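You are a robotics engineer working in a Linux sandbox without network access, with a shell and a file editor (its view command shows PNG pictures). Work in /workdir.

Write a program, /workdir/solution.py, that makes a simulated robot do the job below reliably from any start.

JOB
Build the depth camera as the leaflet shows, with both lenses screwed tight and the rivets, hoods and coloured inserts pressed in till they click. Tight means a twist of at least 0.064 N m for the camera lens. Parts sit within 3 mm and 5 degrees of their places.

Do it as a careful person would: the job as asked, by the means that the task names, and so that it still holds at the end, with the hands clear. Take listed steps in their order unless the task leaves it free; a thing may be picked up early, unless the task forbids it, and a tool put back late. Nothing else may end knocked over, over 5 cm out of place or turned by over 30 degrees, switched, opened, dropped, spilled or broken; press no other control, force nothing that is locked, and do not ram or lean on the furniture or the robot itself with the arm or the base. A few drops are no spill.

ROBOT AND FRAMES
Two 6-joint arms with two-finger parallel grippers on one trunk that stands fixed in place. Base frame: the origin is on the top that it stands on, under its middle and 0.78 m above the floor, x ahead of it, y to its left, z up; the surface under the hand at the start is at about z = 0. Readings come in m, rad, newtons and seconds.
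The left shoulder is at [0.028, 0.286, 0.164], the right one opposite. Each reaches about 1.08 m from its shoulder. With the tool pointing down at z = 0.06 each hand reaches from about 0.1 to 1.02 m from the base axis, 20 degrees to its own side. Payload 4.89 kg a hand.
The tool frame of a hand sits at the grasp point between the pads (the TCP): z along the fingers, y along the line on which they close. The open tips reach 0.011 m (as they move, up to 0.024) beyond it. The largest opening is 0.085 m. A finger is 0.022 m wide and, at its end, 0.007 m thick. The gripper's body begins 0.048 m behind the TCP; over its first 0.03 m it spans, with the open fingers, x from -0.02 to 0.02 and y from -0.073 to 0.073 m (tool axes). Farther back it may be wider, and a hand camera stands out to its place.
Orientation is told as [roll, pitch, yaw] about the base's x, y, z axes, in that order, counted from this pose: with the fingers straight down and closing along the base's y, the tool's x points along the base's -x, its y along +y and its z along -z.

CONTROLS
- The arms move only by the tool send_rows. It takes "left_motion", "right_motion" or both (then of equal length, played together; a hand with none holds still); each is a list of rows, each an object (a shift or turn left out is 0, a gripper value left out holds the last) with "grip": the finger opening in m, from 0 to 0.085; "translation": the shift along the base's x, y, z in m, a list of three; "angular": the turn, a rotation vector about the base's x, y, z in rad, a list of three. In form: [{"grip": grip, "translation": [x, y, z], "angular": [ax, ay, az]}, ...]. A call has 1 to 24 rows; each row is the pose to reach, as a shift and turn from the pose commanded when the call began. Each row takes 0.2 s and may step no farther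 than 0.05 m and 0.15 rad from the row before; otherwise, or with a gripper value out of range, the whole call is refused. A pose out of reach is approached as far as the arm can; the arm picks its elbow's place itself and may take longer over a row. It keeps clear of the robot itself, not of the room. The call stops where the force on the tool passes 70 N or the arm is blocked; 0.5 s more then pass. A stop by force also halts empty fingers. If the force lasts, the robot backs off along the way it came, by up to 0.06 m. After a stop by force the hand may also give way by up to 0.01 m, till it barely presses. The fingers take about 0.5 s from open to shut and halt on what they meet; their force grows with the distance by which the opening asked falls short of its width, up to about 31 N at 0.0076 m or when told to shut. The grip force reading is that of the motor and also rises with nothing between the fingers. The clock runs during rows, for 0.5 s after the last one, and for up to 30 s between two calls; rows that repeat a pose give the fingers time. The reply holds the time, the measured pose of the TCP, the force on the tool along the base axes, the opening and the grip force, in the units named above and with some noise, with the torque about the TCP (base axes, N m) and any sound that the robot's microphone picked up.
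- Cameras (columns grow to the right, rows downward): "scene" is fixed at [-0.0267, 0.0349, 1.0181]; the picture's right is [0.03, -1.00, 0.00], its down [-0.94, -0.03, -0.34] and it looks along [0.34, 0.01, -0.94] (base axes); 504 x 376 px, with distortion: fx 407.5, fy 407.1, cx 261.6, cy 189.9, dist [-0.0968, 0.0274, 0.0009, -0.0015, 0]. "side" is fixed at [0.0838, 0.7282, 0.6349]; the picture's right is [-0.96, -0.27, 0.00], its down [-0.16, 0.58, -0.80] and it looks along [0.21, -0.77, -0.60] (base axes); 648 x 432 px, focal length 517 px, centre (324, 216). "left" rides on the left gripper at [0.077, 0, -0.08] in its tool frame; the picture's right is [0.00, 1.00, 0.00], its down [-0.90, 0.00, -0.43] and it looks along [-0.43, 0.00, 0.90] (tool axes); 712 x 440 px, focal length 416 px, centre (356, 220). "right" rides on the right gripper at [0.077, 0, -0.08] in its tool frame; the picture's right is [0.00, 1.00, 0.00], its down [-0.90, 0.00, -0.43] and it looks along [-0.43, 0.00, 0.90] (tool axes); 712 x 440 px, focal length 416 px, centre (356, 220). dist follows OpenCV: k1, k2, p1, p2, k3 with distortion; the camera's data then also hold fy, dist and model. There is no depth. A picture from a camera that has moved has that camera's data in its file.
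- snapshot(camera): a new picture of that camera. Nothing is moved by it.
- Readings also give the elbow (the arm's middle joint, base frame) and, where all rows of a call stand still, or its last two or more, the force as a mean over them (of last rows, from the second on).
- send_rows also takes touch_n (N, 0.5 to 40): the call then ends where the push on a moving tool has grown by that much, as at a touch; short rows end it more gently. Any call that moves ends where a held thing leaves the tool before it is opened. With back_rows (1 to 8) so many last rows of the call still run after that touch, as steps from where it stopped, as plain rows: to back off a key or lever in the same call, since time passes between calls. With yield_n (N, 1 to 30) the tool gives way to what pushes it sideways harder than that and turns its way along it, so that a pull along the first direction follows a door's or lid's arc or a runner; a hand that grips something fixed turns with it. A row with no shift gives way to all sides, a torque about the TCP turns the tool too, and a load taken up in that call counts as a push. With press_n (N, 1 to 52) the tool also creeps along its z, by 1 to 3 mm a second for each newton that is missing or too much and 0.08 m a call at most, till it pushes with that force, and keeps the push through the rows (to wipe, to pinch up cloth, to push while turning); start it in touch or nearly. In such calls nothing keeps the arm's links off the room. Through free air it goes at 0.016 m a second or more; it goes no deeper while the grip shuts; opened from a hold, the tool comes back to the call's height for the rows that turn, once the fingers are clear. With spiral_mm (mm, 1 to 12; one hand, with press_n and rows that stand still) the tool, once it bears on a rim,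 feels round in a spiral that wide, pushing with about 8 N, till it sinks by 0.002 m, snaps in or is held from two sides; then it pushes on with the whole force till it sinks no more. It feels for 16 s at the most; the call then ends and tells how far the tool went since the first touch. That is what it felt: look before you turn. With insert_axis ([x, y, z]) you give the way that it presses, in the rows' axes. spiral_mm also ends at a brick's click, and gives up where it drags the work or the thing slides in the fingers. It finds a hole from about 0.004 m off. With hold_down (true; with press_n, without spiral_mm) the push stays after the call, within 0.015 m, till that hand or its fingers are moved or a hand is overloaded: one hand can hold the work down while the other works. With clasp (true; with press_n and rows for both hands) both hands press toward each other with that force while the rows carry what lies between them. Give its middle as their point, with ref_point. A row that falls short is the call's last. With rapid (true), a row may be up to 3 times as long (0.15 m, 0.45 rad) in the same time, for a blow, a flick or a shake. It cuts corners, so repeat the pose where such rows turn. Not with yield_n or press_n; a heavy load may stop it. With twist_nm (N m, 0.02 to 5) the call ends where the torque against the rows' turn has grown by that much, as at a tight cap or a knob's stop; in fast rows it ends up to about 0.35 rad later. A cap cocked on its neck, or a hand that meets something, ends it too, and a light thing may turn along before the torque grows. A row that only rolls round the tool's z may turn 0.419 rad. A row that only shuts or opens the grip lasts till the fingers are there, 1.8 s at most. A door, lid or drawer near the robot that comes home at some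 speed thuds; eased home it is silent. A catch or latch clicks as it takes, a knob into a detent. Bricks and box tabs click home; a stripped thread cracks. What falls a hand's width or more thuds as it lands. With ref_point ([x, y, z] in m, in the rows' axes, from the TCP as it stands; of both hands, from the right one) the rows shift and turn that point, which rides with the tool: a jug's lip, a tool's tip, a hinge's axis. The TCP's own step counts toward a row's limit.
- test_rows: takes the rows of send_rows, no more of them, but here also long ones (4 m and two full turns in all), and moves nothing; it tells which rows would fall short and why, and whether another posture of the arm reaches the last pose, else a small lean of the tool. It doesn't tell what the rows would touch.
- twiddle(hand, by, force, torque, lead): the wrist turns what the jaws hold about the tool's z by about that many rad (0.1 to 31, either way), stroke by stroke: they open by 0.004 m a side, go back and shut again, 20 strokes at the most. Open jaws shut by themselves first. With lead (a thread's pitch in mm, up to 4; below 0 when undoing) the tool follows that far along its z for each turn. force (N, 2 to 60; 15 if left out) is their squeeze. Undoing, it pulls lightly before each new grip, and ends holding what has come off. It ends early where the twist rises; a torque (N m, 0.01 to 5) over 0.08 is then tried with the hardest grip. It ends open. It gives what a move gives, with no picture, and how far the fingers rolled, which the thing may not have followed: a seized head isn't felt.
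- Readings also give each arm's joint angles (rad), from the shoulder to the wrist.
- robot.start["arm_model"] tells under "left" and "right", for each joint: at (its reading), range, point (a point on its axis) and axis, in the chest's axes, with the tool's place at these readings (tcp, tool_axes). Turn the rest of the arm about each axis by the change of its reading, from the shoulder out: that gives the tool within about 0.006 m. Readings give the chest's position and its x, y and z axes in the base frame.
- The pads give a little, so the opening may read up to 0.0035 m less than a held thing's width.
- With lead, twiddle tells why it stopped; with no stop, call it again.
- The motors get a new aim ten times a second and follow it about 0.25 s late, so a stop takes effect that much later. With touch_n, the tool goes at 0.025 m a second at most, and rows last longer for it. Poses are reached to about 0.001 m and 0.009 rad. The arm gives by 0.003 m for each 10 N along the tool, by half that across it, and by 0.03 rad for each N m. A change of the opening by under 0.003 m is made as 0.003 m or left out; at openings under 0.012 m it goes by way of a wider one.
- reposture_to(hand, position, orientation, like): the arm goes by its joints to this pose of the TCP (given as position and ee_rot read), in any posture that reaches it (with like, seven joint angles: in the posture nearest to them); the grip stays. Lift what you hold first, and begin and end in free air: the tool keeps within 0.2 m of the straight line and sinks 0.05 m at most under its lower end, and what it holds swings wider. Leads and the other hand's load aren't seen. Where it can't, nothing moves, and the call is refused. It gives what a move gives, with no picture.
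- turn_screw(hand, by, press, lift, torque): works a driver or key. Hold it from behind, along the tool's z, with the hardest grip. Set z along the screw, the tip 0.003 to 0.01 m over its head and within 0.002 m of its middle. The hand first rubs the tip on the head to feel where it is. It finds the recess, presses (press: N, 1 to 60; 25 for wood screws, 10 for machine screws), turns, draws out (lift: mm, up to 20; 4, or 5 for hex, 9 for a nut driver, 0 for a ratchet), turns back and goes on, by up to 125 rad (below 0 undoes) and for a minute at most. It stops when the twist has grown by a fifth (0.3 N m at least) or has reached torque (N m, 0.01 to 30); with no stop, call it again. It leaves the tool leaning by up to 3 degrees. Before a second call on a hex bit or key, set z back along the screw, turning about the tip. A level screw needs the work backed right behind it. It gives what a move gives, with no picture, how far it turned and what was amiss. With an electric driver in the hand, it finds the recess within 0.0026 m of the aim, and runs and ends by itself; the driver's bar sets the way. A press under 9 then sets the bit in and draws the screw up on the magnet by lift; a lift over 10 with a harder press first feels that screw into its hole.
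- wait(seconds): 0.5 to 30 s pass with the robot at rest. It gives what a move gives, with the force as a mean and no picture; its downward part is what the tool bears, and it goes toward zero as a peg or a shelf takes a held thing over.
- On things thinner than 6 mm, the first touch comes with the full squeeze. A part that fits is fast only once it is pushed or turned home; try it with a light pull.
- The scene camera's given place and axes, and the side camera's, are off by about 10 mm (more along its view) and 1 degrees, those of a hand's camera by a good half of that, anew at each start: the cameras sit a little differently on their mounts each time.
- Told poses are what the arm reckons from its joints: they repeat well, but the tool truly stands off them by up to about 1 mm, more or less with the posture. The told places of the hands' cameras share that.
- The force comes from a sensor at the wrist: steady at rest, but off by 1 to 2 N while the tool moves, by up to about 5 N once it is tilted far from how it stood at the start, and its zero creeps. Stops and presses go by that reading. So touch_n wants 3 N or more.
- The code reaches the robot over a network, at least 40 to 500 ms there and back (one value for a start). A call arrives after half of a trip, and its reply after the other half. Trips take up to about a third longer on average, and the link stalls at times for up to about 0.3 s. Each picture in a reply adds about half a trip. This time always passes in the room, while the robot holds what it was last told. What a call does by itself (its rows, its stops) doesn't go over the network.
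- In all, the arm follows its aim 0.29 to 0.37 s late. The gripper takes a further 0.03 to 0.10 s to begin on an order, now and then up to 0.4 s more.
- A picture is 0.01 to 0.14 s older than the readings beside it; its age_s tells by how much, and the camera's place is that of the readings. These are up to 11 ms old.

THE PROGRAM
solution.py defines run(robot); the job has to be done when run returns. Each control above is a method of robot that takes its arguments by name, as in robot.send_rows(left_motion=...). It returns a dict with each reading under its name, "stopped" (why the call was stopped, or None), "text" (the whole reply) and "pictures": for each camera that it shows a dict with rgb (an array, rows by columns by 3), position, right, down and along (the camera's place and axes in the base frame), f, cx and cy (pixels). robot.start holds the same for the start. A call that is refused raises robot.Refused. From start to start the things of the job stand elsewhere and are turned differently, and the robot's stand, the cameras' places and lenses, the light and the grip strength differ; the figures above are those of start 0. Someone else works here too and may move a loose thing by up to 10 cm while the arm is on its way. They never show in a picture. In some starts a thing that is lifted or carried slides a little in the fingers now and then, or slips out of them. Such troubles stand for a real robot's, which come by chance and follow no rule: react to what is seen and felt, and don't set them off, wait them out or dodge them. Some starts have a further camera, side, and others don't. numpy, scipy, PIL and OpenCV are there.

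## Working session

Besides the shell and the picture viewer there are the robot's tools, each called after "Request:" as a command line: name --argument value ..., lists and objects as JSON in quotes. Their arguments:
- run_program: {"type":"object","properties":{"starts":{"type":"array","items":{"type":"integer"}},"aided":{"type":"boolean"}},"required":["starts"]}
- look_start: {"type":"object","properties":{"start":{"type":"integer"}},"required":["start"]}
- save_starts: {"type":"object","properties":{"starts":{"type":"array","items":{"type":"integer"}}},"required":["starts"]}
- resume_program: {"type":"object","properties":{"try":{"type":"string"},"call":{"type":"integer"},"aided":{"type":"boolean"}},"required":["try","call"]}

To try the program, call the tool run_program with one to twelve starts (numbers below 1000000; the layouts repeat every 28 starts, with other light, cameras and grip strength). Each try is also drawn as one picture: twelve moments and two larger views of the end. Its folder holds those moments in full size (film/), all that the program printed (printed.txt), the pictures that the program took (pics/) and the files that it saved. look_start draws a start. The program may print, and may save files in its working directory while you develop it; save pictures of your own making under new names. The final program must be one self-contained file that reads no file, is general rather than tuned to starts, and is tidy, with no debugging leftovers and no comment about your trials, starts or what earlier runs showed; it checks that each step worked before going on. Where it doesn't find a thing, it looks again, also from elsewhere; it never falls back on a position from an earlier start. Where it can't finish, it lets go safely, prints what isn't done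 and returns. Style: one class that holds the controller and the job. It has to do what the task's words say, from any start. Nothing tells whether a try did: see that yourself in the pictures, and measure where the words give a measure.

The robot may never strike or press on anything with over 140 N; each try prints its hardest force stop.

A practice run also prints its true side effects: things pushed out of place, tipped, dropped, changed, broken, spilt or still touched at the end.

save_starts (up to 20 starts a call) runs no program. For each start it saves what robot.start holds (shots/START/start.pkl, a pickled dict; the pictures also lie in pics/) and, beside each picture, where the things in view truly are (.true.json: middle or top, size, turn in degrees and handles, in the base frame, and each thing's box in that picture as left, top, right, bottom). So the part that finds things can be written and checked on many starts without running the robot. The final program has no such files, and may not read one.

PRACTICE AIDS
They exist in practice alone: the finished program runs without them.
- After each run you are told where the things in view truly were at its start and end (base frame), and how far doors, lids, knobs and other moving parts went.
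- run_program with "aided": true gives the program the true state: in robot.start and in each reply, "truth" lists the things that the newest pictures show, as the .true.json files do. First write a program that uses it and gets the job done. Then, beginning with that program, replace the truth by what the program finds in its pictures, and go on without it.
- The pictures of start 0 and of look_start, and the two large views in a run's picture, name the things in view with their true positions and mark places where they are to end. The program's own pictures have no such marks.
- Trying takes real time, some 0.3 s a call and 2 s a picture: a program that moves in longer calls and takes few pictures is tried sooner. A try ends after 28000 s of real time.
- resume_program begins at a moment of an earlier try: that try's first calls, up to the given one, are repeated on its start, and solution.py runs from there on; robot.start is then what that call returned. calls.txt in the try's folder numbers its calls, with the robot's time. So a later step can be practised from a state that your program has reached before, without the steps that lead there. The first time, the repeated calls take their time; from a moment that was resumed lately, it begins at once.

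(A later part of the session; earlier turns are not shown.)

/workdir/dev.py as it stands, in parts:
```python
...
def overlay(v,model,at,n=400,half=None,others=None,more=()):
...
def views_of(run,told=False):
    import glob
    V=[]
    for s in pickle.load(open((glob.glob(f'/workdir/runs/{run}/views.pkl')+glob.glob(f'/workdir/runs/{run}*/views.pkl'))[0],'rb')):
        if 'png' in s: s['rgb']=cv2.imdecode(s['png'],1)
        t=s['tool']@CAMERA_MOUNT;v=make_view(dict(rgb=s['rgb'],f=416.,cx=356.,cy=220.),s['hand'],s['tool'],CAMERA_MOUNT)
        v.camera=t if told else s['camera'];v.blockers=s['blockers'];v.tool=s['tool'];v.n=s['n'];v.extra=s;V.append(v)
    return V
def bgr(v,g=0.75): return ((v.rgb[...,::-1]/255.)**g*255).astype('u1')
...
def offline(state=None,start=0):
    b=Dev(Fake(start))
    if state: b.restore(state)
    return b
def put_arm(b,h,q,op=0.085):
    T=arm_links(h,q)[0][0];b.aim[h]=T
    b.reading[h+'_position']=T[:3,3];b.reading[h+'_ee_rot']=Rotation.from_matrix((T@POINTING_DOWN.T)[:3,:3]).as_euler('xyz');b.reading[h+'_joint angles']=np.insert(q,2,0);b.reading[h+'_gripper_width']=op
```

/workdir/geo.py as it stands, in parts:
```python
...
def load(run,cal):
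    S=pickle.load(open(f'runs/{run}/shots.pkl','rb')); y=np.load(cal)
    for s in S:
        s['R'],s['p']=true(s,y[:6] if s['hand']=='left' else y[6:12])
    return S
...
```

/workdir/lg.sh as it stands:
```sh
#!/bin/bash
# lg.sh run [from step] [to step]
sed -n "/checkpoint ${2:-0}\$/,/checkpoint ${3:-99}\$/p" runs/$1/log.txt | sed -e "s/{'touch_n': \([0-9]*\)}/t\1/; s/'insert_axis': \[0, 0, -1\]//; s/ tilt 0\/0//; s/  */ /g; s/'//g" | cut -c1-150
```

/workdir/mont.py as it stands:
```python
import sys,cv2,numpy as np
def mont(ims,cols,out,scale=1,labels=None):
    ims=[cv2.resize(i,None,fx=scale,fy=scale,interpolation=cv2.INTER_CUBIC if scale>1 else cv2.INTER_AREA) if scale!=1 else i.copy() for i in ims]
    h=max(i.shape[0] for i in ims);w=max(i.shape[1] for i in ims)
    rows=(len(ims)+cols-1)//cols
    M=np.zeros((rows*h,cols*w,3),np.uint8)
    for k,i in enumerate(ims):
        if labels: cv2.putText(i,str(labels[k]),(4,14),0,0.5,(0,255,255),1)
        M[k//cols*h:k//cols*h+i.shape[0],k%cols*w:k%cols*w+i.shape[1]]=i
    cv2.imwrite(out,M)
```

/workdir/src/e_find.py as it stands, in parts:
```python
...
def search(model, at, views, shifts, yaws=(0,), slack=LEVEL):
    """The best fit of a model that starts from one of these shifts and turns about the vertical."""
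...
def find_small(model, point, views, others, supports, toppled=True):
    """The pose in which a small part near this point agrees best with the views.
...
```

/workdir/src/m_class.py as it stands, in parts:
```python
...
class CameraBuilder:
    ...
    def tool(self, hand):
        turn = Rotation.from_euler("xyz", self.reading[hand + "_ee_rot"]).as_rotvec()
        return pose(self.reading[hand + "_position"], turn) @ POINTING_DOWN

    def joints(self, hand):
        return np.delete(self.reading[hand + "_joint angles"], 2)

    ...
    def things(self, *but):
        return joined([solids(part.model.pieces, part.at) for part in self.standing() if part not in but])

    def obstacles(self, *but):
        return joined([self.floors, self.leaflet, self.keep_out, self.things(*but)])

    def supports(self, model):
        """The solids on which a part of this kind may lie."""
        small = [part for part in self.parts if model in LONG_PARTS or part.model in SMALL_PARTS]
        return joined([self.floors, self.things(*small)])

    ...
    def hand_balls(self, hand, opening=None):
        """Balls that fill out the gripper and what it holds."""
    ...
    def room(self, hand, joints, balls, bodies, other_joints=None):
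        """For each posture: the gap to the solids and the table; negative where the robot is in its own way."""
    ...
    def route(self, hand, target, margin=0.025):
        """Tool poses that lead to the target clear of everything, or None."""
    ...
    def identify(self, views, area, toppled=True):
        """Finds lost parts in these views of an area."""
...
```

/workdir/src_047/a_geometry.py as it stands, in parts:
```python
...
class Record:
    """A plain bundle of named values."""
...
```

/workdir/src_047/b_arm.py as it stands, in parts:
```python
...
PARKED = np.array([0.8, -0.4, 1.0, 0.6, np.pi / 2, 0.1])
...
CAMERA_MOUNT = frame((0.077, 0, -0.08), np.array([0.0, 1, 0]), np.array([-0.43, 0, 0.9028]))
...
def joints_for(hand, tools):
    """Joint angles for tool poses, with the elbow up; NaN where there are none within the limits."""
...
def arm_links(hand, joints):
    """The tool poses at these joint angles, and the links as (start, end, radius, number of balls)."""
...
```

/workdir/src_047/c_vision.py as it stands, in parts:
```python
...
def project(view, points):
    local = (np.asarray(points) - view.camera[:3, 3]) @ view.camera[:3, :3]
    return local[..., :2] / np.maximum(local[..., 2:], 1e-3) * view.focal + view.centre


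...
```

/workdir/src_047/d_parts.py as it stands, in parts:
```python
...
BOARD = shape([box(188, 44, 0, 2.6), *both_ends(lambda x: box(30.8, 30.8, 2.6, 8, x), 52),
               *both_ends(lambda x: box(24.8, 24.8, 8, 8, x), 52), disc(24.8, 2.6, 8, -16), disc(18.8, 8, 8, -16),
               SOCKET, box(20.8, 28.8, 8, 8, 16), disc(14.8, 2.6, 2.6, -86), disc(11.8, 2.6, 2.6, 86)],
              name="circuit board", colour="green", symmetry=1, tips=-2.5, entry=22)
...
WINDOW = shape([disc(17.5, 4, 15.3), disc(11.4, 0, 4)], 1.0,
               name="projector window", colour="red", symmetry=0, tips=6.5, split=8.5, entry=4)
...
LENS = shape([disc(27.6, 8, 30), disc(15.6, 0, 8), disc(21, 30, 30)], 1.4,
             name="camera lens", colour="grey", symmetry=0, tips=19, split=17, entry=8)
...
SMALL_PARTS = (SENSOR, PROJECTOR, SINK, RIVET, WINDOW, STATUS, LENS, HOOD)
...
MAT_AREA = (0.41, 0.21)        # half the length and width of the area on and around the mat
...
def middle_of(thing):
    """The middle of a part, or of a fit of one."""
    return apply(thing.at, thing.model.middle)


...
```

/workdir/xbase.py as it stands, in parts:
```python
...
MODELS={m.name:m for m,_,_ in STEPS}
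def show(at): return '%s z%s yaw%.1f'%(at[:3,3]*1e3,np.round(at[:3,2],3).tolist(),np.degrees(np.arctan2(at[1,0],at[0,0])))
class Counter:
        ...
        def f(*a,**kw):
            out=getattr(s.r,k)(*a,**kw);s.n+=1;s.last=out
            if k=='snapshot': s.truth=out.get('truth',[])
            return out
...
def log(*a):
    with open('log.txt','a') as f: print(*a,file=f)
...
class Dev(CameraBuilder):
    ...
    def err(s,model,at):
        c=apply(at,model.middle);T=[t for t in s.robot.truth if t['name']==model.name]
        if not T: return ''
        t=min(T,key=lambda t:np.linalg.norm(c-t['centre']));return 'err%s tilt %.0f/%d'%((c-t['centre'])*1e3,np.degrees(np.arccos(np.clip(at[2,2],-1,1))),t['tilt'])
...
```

View /workdir/runs/048_start130/film.png

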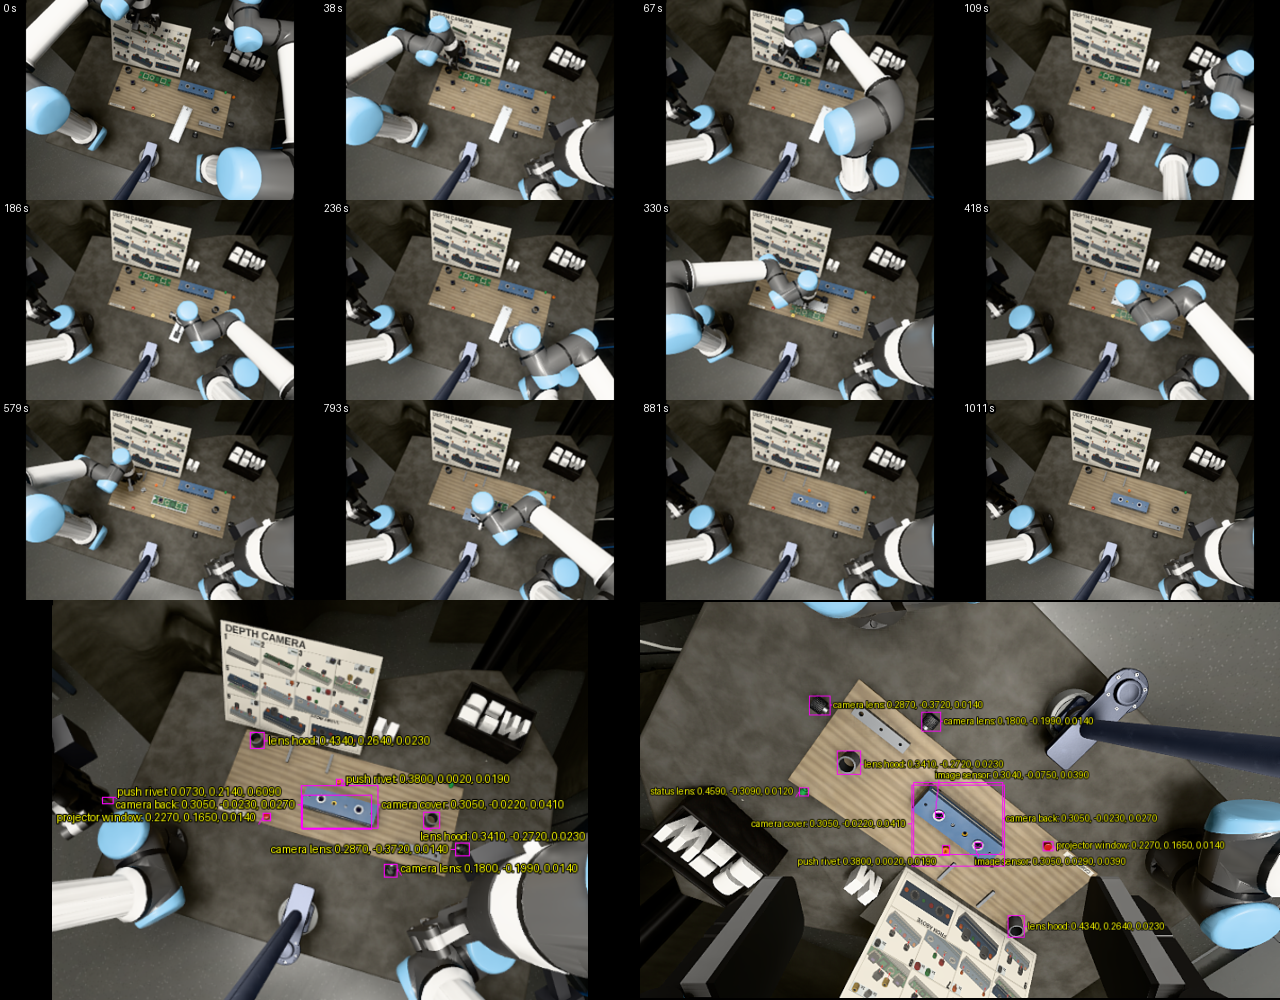

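```bash
cd /workdir; tail -8 runs/048_start130/log.txt | cut -c1-250; tail -5 runs/048_start135/log.txt | cut -c1-250; cat > t.py <<'EOF'
from dev import *
V=views_of('048_start130')
for v in V[-4:]: print(v.n,v.hand,v.extra['tag'],v.tool[:3,3],joints_for(v.hand,v.tool)[0],{h:(n,(ih[:3,3]*1e3).round()) for h,(n,ih,op) in v.extra['held'].items()})
print(pickle.load(open('runs/048_start130/views.pkl','rb'))[-1].keys())
V=views_of('048_start135')
for v in V[-3:]: print(v.n,v.hand,v.extra['tag'],v.tool[:3,3],joints_for(v.hand,v.tool)[0])
b=offline('048_start135/state_9.pkl');put_arm(b,'left',PARKED);v=V[-1];put_arm(b,'right',joints_for('right',v.tool)[0])
print(b.room('right',b.joints('right'),b.hand_balls('right'),b.obstacles()))
r=b.route('right',arm_links('right',PARKED)[0][0]);print(r and len(r))
EOF
python t.py
```

```text
554 973      vetoed r 1 [271.7 112.8 204.9] row 1 (row 1: the arm would meet the robot's body; short by 0.02 m and 0.0 rad; no clear posture reaches the l
557 979      vetoed r 1 [271.6 112.9 235.3] row 1 (row 1: the arm would meet the robot's body; short by 0.014 m and 0.0 rad; no clear posture reaches the 
560 984      vetoed r 1 [271.3 112.7 265.4] row 1 (row 1: the arm would meet the robot's body; short by 0.01 m and 0.0 rad; no clear posture reaches the l
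561 986      cmd r {} [297.1  70.4 291.4] F [-0.8  4.9 -0.7] Mz -0.26 out of reach 
563 990      vetoed r 1 [271.8 113.  285. ] row 1 (row 1: the arm would meet the robot's body; short by 0.008 m and 0.0 rad; no clear posture reaches the 
564 991      cmd r {} [297.1  70.4 291.4] F [-1.2  5.  -0.6] Mz -0.21 out of reach 
566 994      vetoed r 1 [271.7 113.  285. ] row 1 (row 1: the arm would meet the robot's body; short by 0.008 m and 0.0 rad; no clear posture reaches the 
567 996      cmd r {} [297.1  70.4 291.3] F [-0.6  5.  -0.8] Mz -0.3 out of reach 
822 1297 !! SETBACK 9 no clear way for the right hand
824 1299      vetoed r 1 [200.1 395.1 377.4] row 1 (row 1: joint 3 at its end (1 is at the shoulder); short by 0.046 m and 0.0 rad; no clear posture reache
825 1300      cmd r {} [195.2 396.5 331.7] F [-0.6  1.5 -0.3] Mz 0.06 out of reach 
827 1301      vetoed r 1 [199.7 394.  381.4] row 1 (row 1: joint 3 at its end (1 is at the shoulder); short by 0.046 m and 0.0 rad; no clear posture reache
828 1302      cmd r {} [195.2 395.1 336. ] F [-0.4  0.3 -1. ] Mz 0.04 out of reach 
518 right inspect [ 0.42 -0.35  0.07] [0.01 0.01 2.7  3.2  1.84 0.47] {}
532 left over [ 0.36 -0.04  0.26] [ 0.83  0.68  0.9   0.7   1.75 -1.67] {'right': ('push rivet', array([ 3.,  0., 16.]))}
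535 left over [ 0.39 -0.08  0.2 ] [ 0.84  0.85  0.76  0.73  1.74 -1.66] {'right': ('push rivet', array([ 3.,  0., 16.]))}
538 left over [ 0.35 -0.04  0.21] [ 0.84  0.69  1.03  0.83  1.74 -1.66] {'right': ('push rivet', array([ 3.,  0., 16.]))}
dict_keys(['hand', 'png', 'camera', 'blockers', 'tool', 'n', 'tag', 'cast', 'truth', 'held'])
809 right search [ 0.21 -0.53  0.29] [-1.43 -0.94  2.2   1.27  1.56  1.31]
812 right search [ 0.41 -0.33  0.33] [-0.14 -0.42  1.96  1.59  1.53  2.5 ]
816 right search [0.2  0.4  0.29] [1.22 0.91 0.37 1.29 1.47 1.66]
[0.05]
20
```

```bash
cd /workdir; cat src/c_vision.py | sed -n 1,242p | grep -n "merit\|def " ; cat > t.py <<'EOF'
from dev import *
import multiprocessing as mp
GREY=[m for m in SMALL_PARTS if m.colour=='grey']
def one(run):
    V=views_of(run);out=[]
    for k in (2,3,5,11,12,13,14):
        if not os.path.exists('runs/%s/state_%d.pkl'%(run,k)): continue
        b=offline(run+'/state_%d.pkl'%k);W=[v for v in V if v.n>b.robot.n][:3]
        if len(W)<3 or any(v.extra['tag']!='inspect' for v in W): continue
        T=[t for t in W[-1].extra['truth'] if t['name'] in MODELS and MODELS[t['name']] in SMALL_PARTS]
        if not T: continue
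        c=W[-1].camera;t=min(T,key=lambda t:np.linalg.norm(np.cross(t['centre']-c[:3,3],c[:3,2])))
        if np.linalg.norm(np.cross(t['centre']-c[:3,3],c[:3,2]))>0.015 or MODELS[t['name']] not in GREY: continue
        p=min([p for p in b.parts if p.at is not None],key=lambda p:np.linalg.norm(middle_of(p)-t['centre']))
        for v in W: v.cast=v.extra['cast'];v.mat=b.mat
        t0=time.process_time()
        F={m.name:find_small(m,middle_of(p),W,b.things(p),b.supports(m)) for m in GREY}
        r=F.pop(t['name']);w=max(F.values(),key=lambda f:f.merit)
        out.append((w.merit/r.merit,'%s %d %s(t%d) thought %s: %.1f/%.2f  wrong %s %.1f/%.2f  %.1fs'%(run,k,t['name'],t['tilt'],p.model.name,r.merit,r.share,w.model.name,w.merit,w.share,time.process_time()-t0)))
    return out
runs=[f.split('/')[-2] for f in sorted(glob.glob('runs/0[3-9]*/views.pkl')) if f.split('/')[-2]>='047']
with mp.Pool(2) as P: R=sorted(sum(P.map(one,runs),[]),reverse=True)
print(len(R),np.percentile([r[0] for r in R],[10,50,90]))
for r in R[:14]: print('%.2f'%r[0],r[1])
for r in R:
    if '131 5' in r[1]: print('%.2f'%r[0],r[1])
EOF
time python t.py
```

```text
15:def make_view(picture, hand, tool, mount):
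25:def project(view, points):
30:def rays(view, pixels):
35:def on_level(view, pixels, height):
41:def inside(view, pixels, border=3):
47:def sample(image, pixels):
52:def behind(view, bodies):
58:def unlike_ground(view):
75:def layer(view, name):
102:def in_sight(view, points):
108:def coverage(views, name, points):
115:def outline(model, at, view, others=None):
146:def slopes_at(view, pixels):
156:def edge_scores(model, at, views, shifts):
171:def edge_peaks(view, pixels, normals, reach):
187:def edge_slopes(view, world, normals, pivot):
196:def match_edges(offsets, clear, moved, blur):
204:def fit(model, at, views, blurs=(4, 2, 1), others=None, slack=FREE, slack_axes=np.eye(4), remount=False):
209:    The result tells the pose, the share of its edges that were found, and a merit that grows with their length.
228:            return Record(model=model, at=at, share=0.0, merit=0.0)
242:    return Record(model=model, at=at, share=share, merit=(share - 0.35) * np.sqrt(seen))
83 [-0.06  0.09  0.34]
19.89 048_start125 12 camera lens(t90) thought camera lens: -0.1/0.35  wrong heat sink -1.9/0.30  3.5s
1.09 048_start132 3 image sensor(t16) thought image sensor: 6.7/0.66  wrong heat sink 7.3/0.66  4.6s
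0.84 048_start133 3 image sensor(t19) thought image sensor: 9.7/0.76  wrong heat sink 8.2/0.70  5.4s
0.71 047_start126 12 camera lens(t0) thought camera lens: 7.0/0.63  wrong heat sink 5.0/0.81  4.8s
0.61 048_start131 3 image sensor(t24) thought image sensor: 9.3/0.75  wrong camera lens 5.7/0.59  4.7s
0.58 048_start131 2 image sensor(t0) thought image sensor: 7.3/0.66  wrong heat sink 4.3/0.53  5.2s
0.44 048_start133 2 image sensor(t0) thought image sensor: 11.6/0.84  wrong camera lens 5.1/0.57  5.3s
0.36 048_start133 12 camera lens(t90) thought camera lens: 7.0/0.64  wrong heat sink 2.5/0.41  4.0s
0.34 048_start125 2 image sensor(t0) thought image sensor: 8.7/0.72  wrong camera lens 3.0/0.48  3.6s
0.34 048_start136 3 image sensor(t0) thought image sensor: 7.3/0.65  wrong camera lens 2.5/0.45  4.8s
0.32 048_start136 2 image sensor(t0) thought image sensor: 7.5/0.66  wrong heat sink 2.4/0.52  5.0s
0.32 048_start130 2 image sensor(t0) thought image sensor: 10.0/0.77  wrong heat sink 3.2/0.53  3.8s
0.29 048_start134 2 image sensor(t0) thought image sensor: 6.9/0.64  wrong heat sink 2.0/0.50  4.0s
0.28 047_start127 2 image sensor(t0) thought image sensor: 11.8/0.85  wrong heat sink 3.4/0.59  3.4s
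real	3m14.221s
user	6m14.766s
sys	0m9.457s
```

```bash
cd /workdir; cat > t.py <<'EOF'
from dev import *
GREY=[m for m in SMALL_PARTS if m.colour=='grey']
ims=[]
for run,k,c in (('048_start131',5,(0.18,-0.309,0.014)),('048_start125',12,(0.233,-0.33,0.014))):
    V=views_of(run);b=offline(run+'/state_%d.pkl'%k);W=[v for v in V if v.n>b.robot.n][:3]
    for p in b.parts:
        if not p.seat: print(p.model.name,p.lost,None if p.at is None else show(p.at))
    p=min([p for p in b.parts if p.at is not None],key=lambda p:np.linalg.norm(middle_of(p)-c))
    for v in W: v.cast=v.extra['cast'];v.mat=b.mat
    F={m.name:find_small(m,middle_of(p),W,b.things(p),b.supports(m)) for m in GREY}
    for n,f in F.items(): print('  ',n,'%.1f %.2f'%(f.merit,f.share),middle_of(f)*1e3,f.at[2,2])
    f=F['camera lens'];ims+=[overlay(v,LENS,f.at,300,50) for v in W]
cv2.imwrite('view/a.png',np.vstack([np.hstack(ims[:3]),np.hstack(ims[3:])]))
EOF
python t.py; ./lg.sh 048_start131 0 1 | head -20; grep -n "prepared" runs/048_*/log.txt
```

```text
heat sink False [ 178.55 -309.28    0.3 ] z[-0.0, -0.0, 1.0] yaw107.2
camera cover False [432.51 -93.07   6.19] z[-0.0, 0.0, 1.0] yaw-90.0
push rivet False [ 343.48 -132.49   30.4 ] z[0.0, -0.0, -1.0] yaw0.0
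push rivet False [ 458.04 -224.4    30.45] z[0.0, -0.0, -1.0] yaw-0.0
projector window False [223.43  47.02   6.02] z[0.0, -0.0, 1.0] yaw-179.3
status lens False [ 303.79 -179.15   12.6 ] z[-0.783, -0.621, -0.035] yaw32.5
camera lens False [ 308.47 -269.57    5.56] z[-0.0, 0.0, 1.0] yaw133.1
camera lens True None
lens hood False [279.39 169.2    5.98] z[0.0, -0.0, 1.0] yaw-0.0
lens hood False [ 366.01 -305.92    3.74] z[-0.04, -0.244, 0.969] yaw-0.4
   image sensor 2.0 0.45 [ 176.29 -312.33    8.78] 0.999999999371552
   heat sink 3.3 0.45 [ 179.64 -310.26    8.41] 0.9999999998599681
   camera lens 4.7 0.62 [ 180.   -309.43   13.44] -8.862057431472925e-06
   lens hood -2.3 0.25 [ 187.17 -324.74   17.97] 1.119801753490726e-06
camera lens False [ 236.51 -316.72   13.17] z[-0.043, -0.999, 0.0] yaw-2.6
lens hood False [365.43 277.11   6.53] z[-0.0, -0.0, 1.0] yaw-0.0
lens hood False [ 404.81 -274.28    5.47] z[0.0, -0.0, 1.0] yaw-0.2
   image sensor -2.6 0.23 [ 228.61 -322.43   11.87] -2.0236192713768704e-05
   heat sink -1.9 0.30 [ 229.97 -326.65    8.31] 0.9999999998654877
   camera lens -0.1 0.35 [ 233.45 -330.69   14.  ] 1.3424839370279066e-05
   lens hood -4.7 0.16 [ 219.24 -330.74   17.82] 4.568087327811654e-06
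75 122 == checkpoint 0
85 164 inspect l camera back flat share 0.70 moved [ 0.5 -1. -0.9] err[ 0.5 -1. 0.2]
85 164 take seat l cost 0.9 lean 0.00 open 55/69
94 182 cmd l t4 [292.8 16.1 30.4] F [-0.1 0.1 -4.3] Mz 0.01 16 ; 
96 186 set down camera back [292.5 16.4 6. ] z[0.0, -0.0, 1.0] yaw-90.0
106 196 confirm shares [0.71, 0.51, 0.68, 0.25] [293.1 16. 7. ] z[0.0, -0.0, 1.0] yaw-90.0 err[0.1 0. 1.2]
106 196 == checkpoint 1
runs/048_start125/log.txt:3:75 112 prepared, lost []
runs/048_start130/log.txt:3:75 132 prepared, lost []
runs/048_start131/log.txt:3:75 122 prepared, lost ['camera lens']
runs/048_start132/log.txt:3:74 95 prepared, lost []
runs/048_start133/log.txt:3:75 127 prepared, lost []
runs/048_start134/log.txt:3:75 108 prepared, lost []
runs/048_start135/log.txt:3:74 102 prepared, lost []
runs/048_start136/log.txt:3:75 116 prepared, lost []
```

View /workdir/view/a.png

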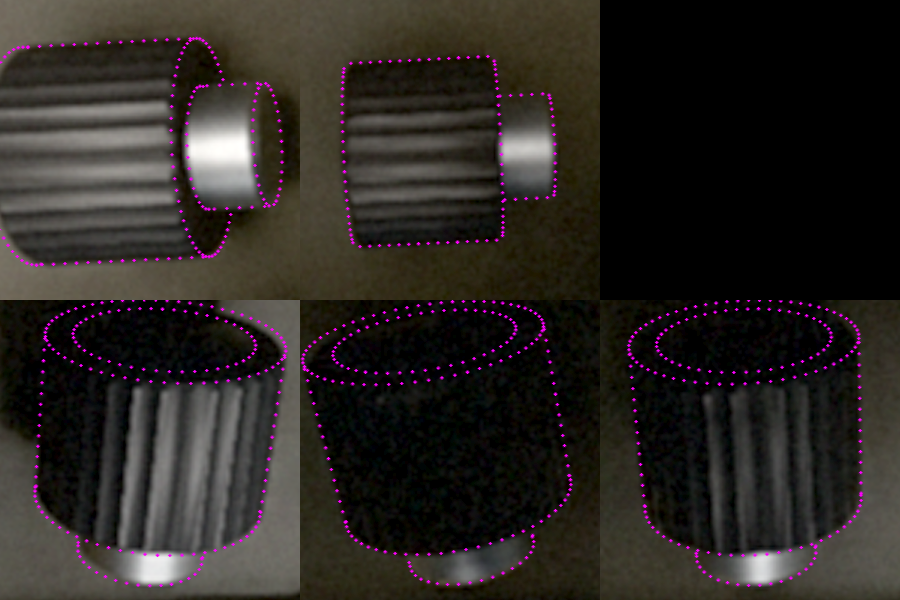

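```bash
cd /workdir; sed -n 1,242p src/c_vision.py
```

```text
# ---------------------------------------------------------------- pictures

FREE = (0.02, 0.02, 0.02, 0.3, 0.3, 0.3)             # slack of a fit: shifts in m, turns in rad
LEVEL = (0.02, 0.02, 0.0003, 0.0003, 0.0003, 0.3)
NEARLY_LEVEL = (0.02, 0.02, 0.0005, 0.0005, 0.0005, 0.3)
NUDGED = (0.002, 0.002, 0.001, 0.0003, 0.0003, 0.02)
IN_PADS = (0.0003, 0.0005, 0.004, 0.01, 0.1, 0.01)   # in the tool's axes: as a part can slide between the fingers
IN_SEAT = (0.001, 0.001, 0.004, 0.01, 0.01, 0.02)
WOOD = np.array([0.1, 0.0, -0.17])                   # the mat's tint under neutral light
HUES = {"red": (-25, 18, 0.18), "orange": (18, 61, 0.26), "yellow": (65, 105, 0.42),     # from, to, least depth
        "green": (125, 190, 0.12), "blue": (195, 255, 0.09)}


def make_view(picture, hand, tool, mount):
    """A hand camera's picture, prepared for edge search."""
    rgb = picture["rgb"]
    tone = cv2.GaussianBlur(np.log(rgb.astype(np.float32) + 25), (0, 0), 0.8)
    slope = np.linalg.norm(np.diff(tone[::4], axis=1), axis=2)
    return Record(hand=hand, rgb=rgb, tone=tone, tool=tool, camera=tool @ mount, focal=picture["f"],
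                  centre=np.array([picture["cx"], picture["cy"]]) - 0.5, blockers=joined([]),
                  grain=max(0.012, 2.5 * np.median(slope)), cast=np.zeros(3), mat=None, layers={})


def project(view, points):
    local = (np.asarray(points) - view.camera[:3, 3]) @ view.camera[:3, :3]
    return local[..., :2] / np.maximum(local[..., 2:], 1e-3) * view.focal + view.centre


def rays(view, pixels):
    flat = (np.asarray(pixels, float) - view.centre) / view.focal
    return np.concatenate([flat, np.ones_like(flat[..., :1])], -1) @ view.camera[:3, :3].T


def on_level(view, pixels, height):
    """Where the rays through these pixels meet a level plane."""
    ray, eye = rays(view, pixels), view.camera[:3, 3]
    return eye + ray * ((height - eye[2]) / np.minimum(ray[..., 2:], -1e-3))


def inside(view, pixels, border=3):
    rows, columns = view.rgb.shape[:2]
    x, y = pixels[..., 0], pixels[..., 1]
    return (x >= border) & (y >= border) & (x < columns - border) & (y < rows - border)


def sample(image, pixels):
    """The image at a two-dimensional array of pixel positions."""
    return cv2.remap(image, pixels.astype(np.float32), None, cv2.INTER_LINEAR, borderMode=cv2.BORDER_REPLICATE)


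def behind(view, bodies):
    """The same view, knowing that these solids hide what lies behind them."""
    kept = {name: image for name, image in view.layers.items() if name not in ("open", "grey")}
    return Record(**{**vars(view), "blockers": joined([view.blockers, bodies]), "layers": kept})


def unlike_ground(view):
    """How much each pixel differs from the bare mat or table around it."""
    rows, columns = view.tone.shape[:2]
    pixels = np.dstack(np.meshgrid(np.arange(columns), np.arange(rows)))
    beyond = (np.abs(apply(inverse(view.mat), on_level(view, pixels, MAT.height))[..., :2]) - MAT.size[:2] / 2).max(2)
    tone = np.dstack([view.tone[..., 1], 2 * (view.tone[..., 0] - view.tone[..., 2])])
    change = np.zeros((rows, columns))
    for region, own in ((beyond < -0.002, beyond < 0), (beyond > 0.006, beyond >= 0)):
        weight = bare = np.float32(region * layer(view, "open"))[::8, ::8]
        for _ in range(4):
            sums = cv2.GaussianBlur(np.dstack([tone[::8, ::8] * weight[..., None], weight]), (0, 0), 5)
            ground = sums[..., :2] / (sums[..., 2:] + 1e-9)
            weight = bare / (1 + (np.abs(tone[::8, ::8] - ground).sum(2) / 0.15) ** 4)
        change += own * np.abs(tone - cv2.resize(ground, (columns, rows))).sum(2)
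    return np.clip((change - 0.2) / 0.25, 0, 1)


def layer(view, name):
    """A picture of one property of the view: a colour, or where the table is in sight ("open")."""
    if name in view.layers:
        return view.layers[name]
    view.layers = {kept: image for kept, image in view.layers.items() if "open" in (kept, name)}
    red, green, blue = np.moveaxis(view.tone - view.cast, 2, 0)
    rows, columns = green.shape
    if name in HUES:
        low, high, depth = HUES[name]
        hue = np.degrees(np.arctan2(green - blue, red - green))
        image = ((hue - low) % 360 < high - low) & (np.hypot(green - blue, red - green) > depth)
        image &= np.hypot(green - blue + WOOD[2], red - green - WOOD[0]) > 0.15
    elif name == "wood":
        warmth = cv2.blur(red - blue, (5, 5))
        image = np.clip((warmth - np.median(warmth) - 0.02) / 0.07, 0, 1) * (green > np.median(green))
    elif name == "pale":
        image = np.clip(1.5 - np.hypot(red - green, blue - green) / 0.09, 0, 1) * (green > np.median(green) - 0.15)
    elif name == "grey":
        image = unlike_ground(view)
    else:
        grid = np.dstack(np.meshgrid(np.arange(4, columns, 8), np.arange(4, rows, 8)))
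        covered = hidden(view.blockers, on_level(view, grid.reshape(-1, 2), 0.012), view.camera[:3, 3])
        image = cv2.resize(cv2.erode(np.uint8(~covered.reshape(grid.shape[:2])), None), (columns, rows))
    view.layers[name] = image if name == "open" else np.float32(image)
    return view.layers[name]


def in_sight(view, points):
    """1 for each point of a two-dimensional array that is in the picture and not behind a blocker, else 0."""
    pixels = project(view, points)
    return inside(view, pixels) * sample(layer(view, "open"), pixels)


def coverage(views, name, points):
    """The mean of a layer at these points over the views that show them, and the number of those views."""
    weights = [in_sight(view, points) for view in views]
    total = sum(weight * sample(layer(view, name), project(view, points)) for view, weight in zip(views, weights))
    return total / (sum(weights) + 1e-6), sum(weights)


def outline(model, at, view, others=None):
    """The model's edge points that a view shows (in the part's axes), their pixels and normals."""
    eye = view.camera[:3, 3]
    local_eye = apply(inverse(at), eye)
    points, tangents, owners = [model.points], [model.tangents], [model.owners]
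    for owner, piece in enumerate(model.pieces):
        toward = (local_eye - piece[:3]) * [1, 1, 0]
        far = np.linalg.norm(toward)
        if piece[6] and piece[5] > MM and far > 1.5 * piece[3]:
            count = max(2, int(2 * piece[5] / model.spacing))
            levels = ((np.arange(count) + 0.5) / count * 2 - 1)[:, None] * piece[5] * UP
            for side in (-1, 1):
                rim = heading(np.arctan2(toward[1], toward[0]) + side * np.arccos(piece[3] / far))
                points.append(piece[:3] + piece[3] * rim + levels)
                tangents.append(np.tile(UP, (count, 1)))
                owners.append(np.full(count, owner))
    points, tangents, owners = np.vstack(points), np.vstack(tangents), np.concatenate(owners)
    world = apply(at, points)
    pixels = project(view, world)
    along = project(view, world + tangents @ at[:3, :3].T * 1e-5) - pixels
    lengths = np.linalg.norm(along, axis=1) * 1e5 * np.linalg.norm(world - eye, axis=1) / view.focal
    bodies = joined([view.blockers] + ([] if others is None else [others]))
    if len(bodies):
        line = apply(at, model.middle) + np.linspace(0, 1, 25)[:, None] * (eye - apply(at, model.middle))
        bodies = bodies[distances(bodies, line).min(0) < model.radius + 0.012]
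    keep = np.flatnonzero(inside(view, pixels) & (lengths > 0.25))
    keep = keep[~hidden(joined([solids(model.pieces, at), bodies]), world[keep], eye)]
    return Record(points=points[keep], pixels=pixels[keep], normals=unit(along[keep])[:, ::-1] * [1, -1],
                  lengths=np.minimum(lengths[keep], 1), owners=owners[keep])


def slopes_at(view, pixels):
    """The products of the picture's slopes to the right and downward, at a two-dimensional array of pixels."""
    size = np.array(view.tone.shape[1::-1])
    low = np.clip([pixels[..., 0].min() - 2, pixels[..., 1].min() - 2], 0, size - 3).astype(int)
    high = np.clip([pixels[..., 0].max() + 3, pixels[..., 1].max() + 3], low + 3, size).astype(int)
    across, down = (cv2.Sobel(view.tone[low[1]:high[1], low[0]:high[0]], cv2.CV_32F, 1 - k, k) / 8 for k in (0, 1))
    products = np.dstack([np.einsum("ijk,ijk->ij", a, b) for a, b in ((across, across), (across, down), (down, down))])
    return np.moveaxis(sample(products, pixels - low), 2, 0)


def edge_scores(model, at, views, shifts):
    """For each shift of a model: how much of its outline then lies on edges that run the right way."""
    total = np.zeros(len(shifts))
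    for view in views:
        edge = outline(model, at, view)
        if len(edge.points):
            pixels = project(view, apply(at, edge.points) + shifts[:, None])
            xx, xy, yy = slopes_at(view, pixels)
            x, y = edge.normals.T
            across = np.maximum(xx * x * x + 2 * xy * x * y + yy * y * y, 0)
            strength = np.maximum(np.sqrt(across) - 1.2 * np.sqrt(np.maximum(xx + yy - across, 0)), 0)
            total += (strength / (strength + 1.5 * view.grain) - 0.25) * inside(view, pixels) @ edge.lengths
    return total * model.spacing / MM


def edge_peaks(view, pixels, normals, reach):
    """Along each normal: where the picture has edges that run the right way, and how clear they are."""
    steps = np.arange(-reach - 2, reach + 3.0)
    line = pixels[:, None] + steps[:, None] * normals[:, None]
    side = (normals[:, ::-1] * [1, -1])[:, None]
    a, b, c = (sample(view.tone, line + k * side) for k in (-1.2, 0, 1.2))
    mean = (a + b + c) / 3
    across = np.linalg.norm(mean[:, 2:] - mean[:, :-2], axis=2) / 2
    lengthwise = np.linalg.norm(c - a, axis=2)[:, 2:-2] / 2.4
    before, here, after = across[:, :-2], across[:, 1:-1], across[:, 2:]
    offsets = steps[2:-2] + np.clip((after - before) / (2 * (2 * here - before - after) + 1e-9), -0.5, 0.5)
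    strength = np.maximum(here - 1.2 * lengthwise, 0)
    clear = strength ** 2 / (strength ** 2 + view.grain ** 2) * ((here > before) & (here >= after))
    return offsets, clear * np.minimum(1, 0.25 + 2.5 * here / (here.max(1, keepdims=True) + 1e-9))


def edge_slopes(view, world, normals, pivot):
    """How far edge points move along their normals as they shift, and turn about a pivot."""
    axes = view.camera[:3, :3]
    local = (world - view.camera[:3, 3]) @ axes
    depth = local[:, 2:]
    shift = np.hstack([normals, -(normals * local[:, :2]).sum(1, keepdims=True) / depth]) * view.focal / depth @ axes.T
    return np.hstack([shift, np.cross(world - pivot, shift)])


def match_edges(offsets, clear, moved, blur):
    """The likely distance from each model point to its edge, and the trust in it."""
    gaps = offsets - moved[:, None]
    weights = clear * np.exp(-0.5 * (gaps / blur) ** 2)
    total = weights.sum(1)
    return (weights * gaps).sum(1) / (total + 1e-9), total / (total + 0.15)


def fit(model, at, views, blurs=(4, 2, 1), others=None, slack=FREE, slack_axes=np.eye(4), remount=False):
    """Moves a model till its edges lie on those of the views.

    slack is how far the part may be shifted and turned from the given pose, in the axes of slack_axes.
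    With remount, the camera that took all the views is moved on its mount as well.
    The result tells the pose, the share of its edges that were found, and a merit that grows with their length.
    """
    expected, axes = at, np.eye(12)
    axes[:6, :6] = np.kron(np.eye(2), slack_axes[:3, :3])
    mount_slack = np.repeat((0.01, 0.01) if remount else (1e-7, 1e-7), 3)
    stiffness = axes @ np.diag(1 / np.square([*slack, *mount_slack])) @ axes.T
    for blur in blurs:
        pivot = apply(at, model.middle)
        slopes, peaks, lengths = [], [], []
        for view in views:
            edge = outline(model, at, view, others)
            if len(edge.points):
                world = apply(at, edge.points)
                of_camera = edge_slopes(view, world, edge.normals, view.camera[:3, 3])
                slopes.append(np.hstack([edge_slopes(view, world, edge.normals, pivot),
                                         -of_camera @ np.kron(np.eye(2), view.camera[:3, :3])]))
                peaks.append(edge_peaks(view, edge.pixels, edge.normals, int(2.5 * blur + 1)))
                lengths.append(edge.lengths)
        if not slopes:
            return Record(model=model, at=at, share=0.0, merit=0.0)
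        slopes, lengths = np.vstack(slopes), np.concatenate(lengths)
        offsets, clear = (np.vstack(column) for column in zip(*peaks))
        off = np.concatenate([pivot - apply(expected, model.middle), turn_between(expected, at), np.zeros(6)])
        step = np.zeros(12)
        for width in blur * np.array([1, 1, 0.85, 0.85, 0.7, 0.7]):
            gaps, trust = match_edges(offsets, clear, slopes @ step, width)
            weighted = slopes.T * trust * lengths / (4 * width ** 2)
            step += np.linalg.solve(weighted @ slopes + stiffness, weighted @ gaps - stiffness @ (off + step))
        at = pose(pivot + step[:3], step[3:6]) @ shifted(at, -pivot)
        for view in views if remount else ():
            view.camera = view.camera @ pose(step[6:9], step[9:])
    hits = (clear * np.exp(-0.5 * (offsets - (slopes @ step)[:, None]) ** 2)).max(1)
    share, seen = np.average(hits, weights=lengths), lengths.sum() * model.spacing / MM
    return Record(model=model, at=at, share=share, merit=(share - 0.35) * np.sqrt(seen))
```

```bash
cd /workdir; cat treg.py; grep -h -B1 " closed " runs/04[4-8]*/log.txt | grep -v '^--' | paste - - | awk '{$1="";$2="";print}' | sed -e 's/cost [-0-9.]* //; s/  */ /g' | cut -c1-110 | head -70
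```

```text
from dev import *
import multiprocessing as mp
def one(run):
    b=offline(run+'/state_0.pkl');V=views_of(run)
    V=[v for v in V if v.extra['tag']=='prep']
    while len(V) and np.allclose(V[0].camera,V[0].tool@CAMERA_MOUNT): V=V[1:]
    for v in V: v.cast=v.extra['cast'];v.mat=b.mat
    T={}
    for v in V:
        for t in v.extra['truth']: T[(t['name'],)+tuple(np.round(t['centre'],2))]=t
    for p in b.parts:
        if p.model is not BOARD: p.at=None;p.lost=True
    t0=time.process_time();b.identify(V,Record(at=b.mat,half=MAT_AREA),toppled=False);out=[]
    for p in b.parts:
        if p.lost: out.append('LOST '+p.model.name);continue
        c=apply(p.at,p.model.middle);C=[t for t in T.values() if t['name']==p.model.name]
        if not C: continue
        t=min(C,key=lambda t:np.linalg.norm(c-t['centre']));e=np.linalg.norm(c-t['centre']);tl=np.degrees(np.arccos(np.clip(p.at[2,2],-1,1)))
        if e>0.004 or abs(tl-t['tilt'])>15: out.append('%s %.0fmm %.0f/%d'%(p.model.name,e*1e3,tl,t['tilt']))
    return '%s cpu %.0f %s'%(run,time.process_time()-t0,out)
runs=[f.split('/')[-2] for f in sorted(glob.glob('runs/0[3-9]*/views.pkl')) if os.path.exists(f.replace('views','state_0')) and f.split('/')[-2]>='035']
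runs=[r for r in runs if len(sys.argv)<3 or r in sys.argv[2:]]
with mp.Pool(int(sys.argv[1])) as P:
    for r in P.imap(one,runs): print(r,flush=True)
 take move r lean 0.23 open 36/50 1043 1445 closed 34.5 for 36.0
 take seat r lean 0.00 open 36/50 1064 1473 closed 34.5 for 36.0
 take move r lean 0.41 open 36/50 1057 1599 closed 34.5 for 36.0
 take move l lean 0.00 open 18/32 296 414 closed 0.0 for 18.0
 take seat r lean 0.20 open 36/50 1053 1484 closed 34.4 for 36.0
 take move l lean 0.38 open 36/50 1112 1555 closed 34.0 for 36.0
 take seat l lean 0.00 open 36/50 1133 1583 closed 34.0 for 36.0
 take move l lean 0.03 open 18/32 627 860 closed 0.0 for 17.5
 take seat l lean 0.00 open 24/38 273 431 closed 0.0 for 24.0
 take seat r lean 0.00 open 36/50 982 1538 closed 34.4 for 36.0
 take seat r lean 0.00 open 36/50 972 1446 closed 34.3 for 36.0
 take seat r lean 0.00 open 36/50 1028 1518 closed 34.7 for 36.0
 take seat l lean 0.00 open 36/50 939 1324 closed 34.7 for 36.0
 take move r lean 0.25 open 36/50 1012 1568 closed 34.4 for 36.0
 take seat r lean 0.00 open 36/50 1033 1597 closed 34.4 for 36.0
 take move r lean 0.43 open 16/30 407 608 closed 14.4 for 15.7
 take seat l lean 0.00 open 36/50 1021 1472 closed 34.3 for 36.0
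 take seat r lean 0.00 open 36/50 1074 1540 closed 34.8 for 36.0
 take seat r lean 0.00 open 36/50 1042 1563 closed 34.8 for 36.0
 take hand over l lean 0.55 open 5/19 490 856 closed 0.0 for 4.8
 take move l lean 0.34 open 28/42 315 485 closed 30.4 for 28.0
 take seat l lean 0.00 open 28/42 336 521 closed 29.9 for 28.0
 take move r lean 0.32 open 28/42 388 597 closed 25.2 for 28.0
 take hand over r lean 0.55 open 5/19 392 571 closed 0.0 for 4.8
 take seat r lean 0.00 open 36/50 953 1493 closed 34.4 for 36.0
```

```bash
cd /workdir; cat > t.py <<'EOF'
from dev import *
import dev
run='048_start131'
b=offline(run+'/state_0.pkl');V=views_of(run)
V=[v for v in V if v.extra['tag']=='prep']
while len(V) and np.allclose(V[0].camera,V[0].tool@CAMERA_MOUNT): V=V[1:]
for v in V: v.cast=v.extra['cast'];v.mat=b.mat
for p in b.parts:
    if p.model is not BOARD: p.at=None;p.lost=True
fs=dev.find_small
def g(model,point,*a):
    f=fs(model,point,*a)
    if f and model.colour=='grey' and f.merit>1: print(point[:2]*1e3,model.name,'%.1f %.2f'%(f.merit,f.share),middle_of(f)*1e3)
    return f
dev.find_small=g
b.identify(V,Record(at=b.mat,half=MAT_AREA),toppled=False)
EOF
python t.py
```

```text
[220.36 370.06] image sensor 7.8 0.61 [217.9  370.1   12.65]
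[220.36 370.06] camera lens 2.6 0.44 [221.89 370.11  13.79]
[ 308.61 -271.91] camera lens 5.6 0.52 [ 308.42 -269.57   20.61]
[216.51 -17.94] heat sink 1.4 0.37 [216.18 -15.08  14.52]
[226.45 154.06] image sensor 8.3 0.61 [226.52 154.9   15.31]
[226.45 154.06] heat sink 2.0 0.43 [222.41 152.87  15.2 ]
[226.45 154.06] camera lens 1.6 0.40 [225.55 151.64  18.82]
[284.44 170.08] lens hood 9.3 0.60 [280.65 170.09  23.34]
[ 370.63 -321.89] lens hood 7.6 0.55 [ 365.36 -310.08   20.18]
[ 184.62 -313.96] heat sink 3.6 0.43 [ 178.54 -309.28    8.8 ]
[ 184.62 -313.96] camera lens 3.1 0.46 [ 180.93 -311.14   13.58]
[552.49  48.18] heat sink 2.6 0.50 [536.91  16.25  12.57]
```

```bash
cd /workdir; cat > t2.py <<'EOF'
import glob,re
rows=[]
for f in sorted(glob.glob('runs/04[4-8]*/log.txt')):
    name=None;ho=False;hold=None
    for l in open(f):
        m=re.search(r'inspect \w ([a-z ]+?) (flat|TILTED)',l)
        if m: name=m.group(1);ho=False
        if l.strip().endswith('hand over'): ho=True
        m=re.search(r'hold (\[.*?\]) dip.*err(\[.*?\]) tilt (\S+)',l)
        if m: hold=(m.group(1),m.group(2),m.group(3))
        m=re.search(r'release at (\[.*?\])',l)
        if m and hold and ho: rows.append((name,f[7:17].replace('_start',':')+f[17:].split('/')[0],*[re.sub(' +',' ',x) for x in (*hold,m.group(1))]))
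for n in sorted({r[0] for r in rows}):
    R=[r for r in rows if r[0]==n];print(n,len(R))
    import numpy as np
    E=np.array([[float(x) for x in r[3].strip('[]').split()] for r in R]);print('  mean',E.mean(0).round(1),'sd',E.std(0).round(1))
    for r,e in zip(R,E):
        if abs(e[2])>1.2 or np.hypot(*e[:2])>1.1: print('    ',*r[1:])
EOF
python t2.py; cat > t.py <<'EOF'
from dev import *
V=views_of('048_start135');ims=[]
for lo,hi in ((583,612),(649,677)):
    W=[v for v in V if lo<v.n<=hi];print([(v.n,v.extra['tag']) for v in W]);row=[]
    for v in W:
        h,(n,ih,op)=next(iter(v.extra['held'].items()))
        if v.extra['tag']=='put': row.append(overlay(v,WINDOW,v.tool@ih,200,60))
        else:
            t=[t for t in v.extra['truth'] if t['name']=='projector window'][0];print(t)
            c=project(v,np.array(t['centre'])).astype(int);im=cv2.copyMakeBorder(bgr(v),80,80,80,80,0)[c[1]:c[1]+160,c[0]:c[0]+160];row.append(cv2.resize(im,(200,200)))
    ims.append(np.hstack(row[:6]))
cv2.imwrite('view/a.png',np.vstack(ims))
EOF
python t.py
```

```text
camera lens 7
  mean [-0.1  0.3 -0.8] sd [0.5 0.5 0.7]
     4:102 [0. 0. 0.2] [-0.3 1.1 -2.5] 0/0 [-0.6 0.4 2. ]
dot projector 6
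  mean [-0.  -0.1  1. ] sd [0.4 0.4 0.5]
     4:112 [-0. 0. 0.2] [-0. 0.3 1.5] 0/0 [0.2 0.1 0.7]
     7:129 [-0. 0. -0.5] [-0.5 -0.5 1.8] 0/1 [ 0.2 -0.4 0.5]
heat sink 1
  mean [-0.5  0.2 -0.8] sd [0. 0. 0.]
projector window 5
  mean [ 0.1  0.  -1.4] sd [0.4 0.6 0.9]
     8:135 [-0. 0. 0.5] [ 0.4 -1. -2.7] 0/0 [-0.3 0.2 1.6]
     8:135 [0. 0. 0.] [-0.6 1. -2.1] 0/1 [0.2 0.2 1.4]
push rivet 58
  mean [-0.  -0.2 -0.6] sd [0.4 0.6 0.7]
     4:109 [-0. 0. 0.7] [ 0.8 -0.8 -0.3] 0/1 [0.3 0.4 1.2]
     4:110 [0. 0. 0.2] [-0.4 -0.6 -1.4] 0/0 [-0.3 0.4 1. ]
     4:113 [-0. 0. -0.5] [ 0.1 -0.1 -1.4] 0/1 [-0.2 0.1 0.6]
     6:114 [0. 0. 1.] [-0.4 -0.7 -1.4] 0/1 [ 0.2 -0.2 -0. ]
     6:114 [-0. 0. 1.5] [ 0.4 -0.8 -1.4] 0/7 [ 0.8 -1.3 0.7]
     6:116 [-0. 0. 1.7] [ 0.3 -1.3 -1.3] 0/1 [ 0.5 0.1 -0.7]
     6:118 [-0. 0. 1.] [-0.3 0.1 -1.8] 0/1 [-0.6 -0.4 0.8]
     6:119 [-0. 0. -0.2] [ 0.4 0.2 -1.3] 0/0 [-0.2 -0.1 1. ]
     6:120 [-0. 0. 0.2] [-0.3 -1.1 0.3] 0/1 [-0.1 -0.1 1. ]
     6:120 [0. 0. 0.7] [-0.8 -0.8 -0.4] 0/1 [ 0.1 -0.5 0.6]
     7:122 [0. 0. 0.7] [ 0.4 -1.1 -1. ] 0/1 [ 0.2 -0.1 0.3]
     7:123 [-0. 0. -0.5] [-0.9 1.2 -2.1] 0/1 [-0. -0.4 -0. ]
     7:126 [0. 0. 0.2] [ 0.2 -0.1 -1.8] 0/1 [ 0.2 -0.1 -0. ]
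     7:129 [0. 0. 0.2] [-0.4 -1.1 0.2] 0/1 [-0.4 -0.1 1.8]
     8:125 [-0. 0. -0.2] [ 1.5 -0.2 -2.1] 0/1 [ 0.9 0.9 -0. ]
     8:132 [-0. 0. 1.] [ 0.1 -0.7 -1.4] 0/1 [ 0.2 -0.7 -0.8]
     8:132 [-0. 0. 0.7] [ 0.5 -0.4 -1.6] 0/0 [-0. 0.1 0.1]
status lens 27
  mean [-0.1 -0.2 -0.6] sd [0.3 0.6 0.8]
     4:101 [-0. 0. -0.2] [-0.7 -1. 0.5] 0/0 [-0.3 -0.1 1. ]
     4:113 [0. 0. 0.5] [-0.2 -0. -1.5] 0/2 [0.2 0.5 0.5]
     6:114 [-0. 0. 0.5] [-0.8 -0.5 -1.5] 0/0 [-0.2 0.3 0.1]
     6:118 [0. 0. 0.2] [-0.4 0. -1.6] 0/0 [0.3 0.6 0.2]
     7:122 [0. 0. 0.2] [ 0.2 0.1 -1.5] 0/1 [0.2 0.4 0.1]
     7:124 [ 0. 0. -0.5] [-0.5 -0.6 -2.4] 0/0 [ 0.2 -0.2 -0.8]
     7:126 [ 0. 0. -0.5] [-0.4 1.1 -0.5] 0/0 [0.2 0. 0.4]
     8:125 [-0. 0. -0.2] [-0.5 1. -0.1] 0/1 [-0.2 0.1 1.5]
     8:132 [-0. 0. 3.] [-0. -0.5 -1.5] 0/1 [ 0.3 -0.3 0.6]
     8:133 [0. 0. 0.2] [ 0.2 -1.2 0.6] 0/1 [ 0.4 -0. 1.7]
     8:134 [-0. 0. -0.5] [-0.1 -1.1 0.9] 0/1 [0.1 0.3 1.4]
[(589, 'over'), (592, 'over'), (606, 'put'), (609, 'put'), (612, 'put')]
{'name': 'projector window', 'centre': [0.368, -0.019, 0.152], 'size': [0.018, 0.018, 0.016], 'yaw': 156.0, 'tilt': 43, 'foot_top_z': [0.138, 0.166]}
{'name': 'projector window', 'centre': [0.368, -0.019, 0.152], 'size': [0.018, 0.018, 0.016], 'yaw': 156.0, 'tilt': 43, 'foot_top_z': [0.138, 0.166]}
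[(656, 'over'), (659, 'over'), (671, 'put'), (674, 'put'), (677, 'put')]
{'name': 'projector window', 'centre': [0.341, -0.136, 0.16], 'size': [0.018, 0.018, 0.016], 'yaw': -50.0, 'tilt': 57, 'foot_top_z': [0.147, 0.173]}
{'name': 'projector window', 'centre': [0.341, -0.136, 0.16], 'size': [0.018, 0.018, 0.016], 'yaw': -50.0, 'tilt': 57, 'foot_top_z': [0.147, 0.173]}
```

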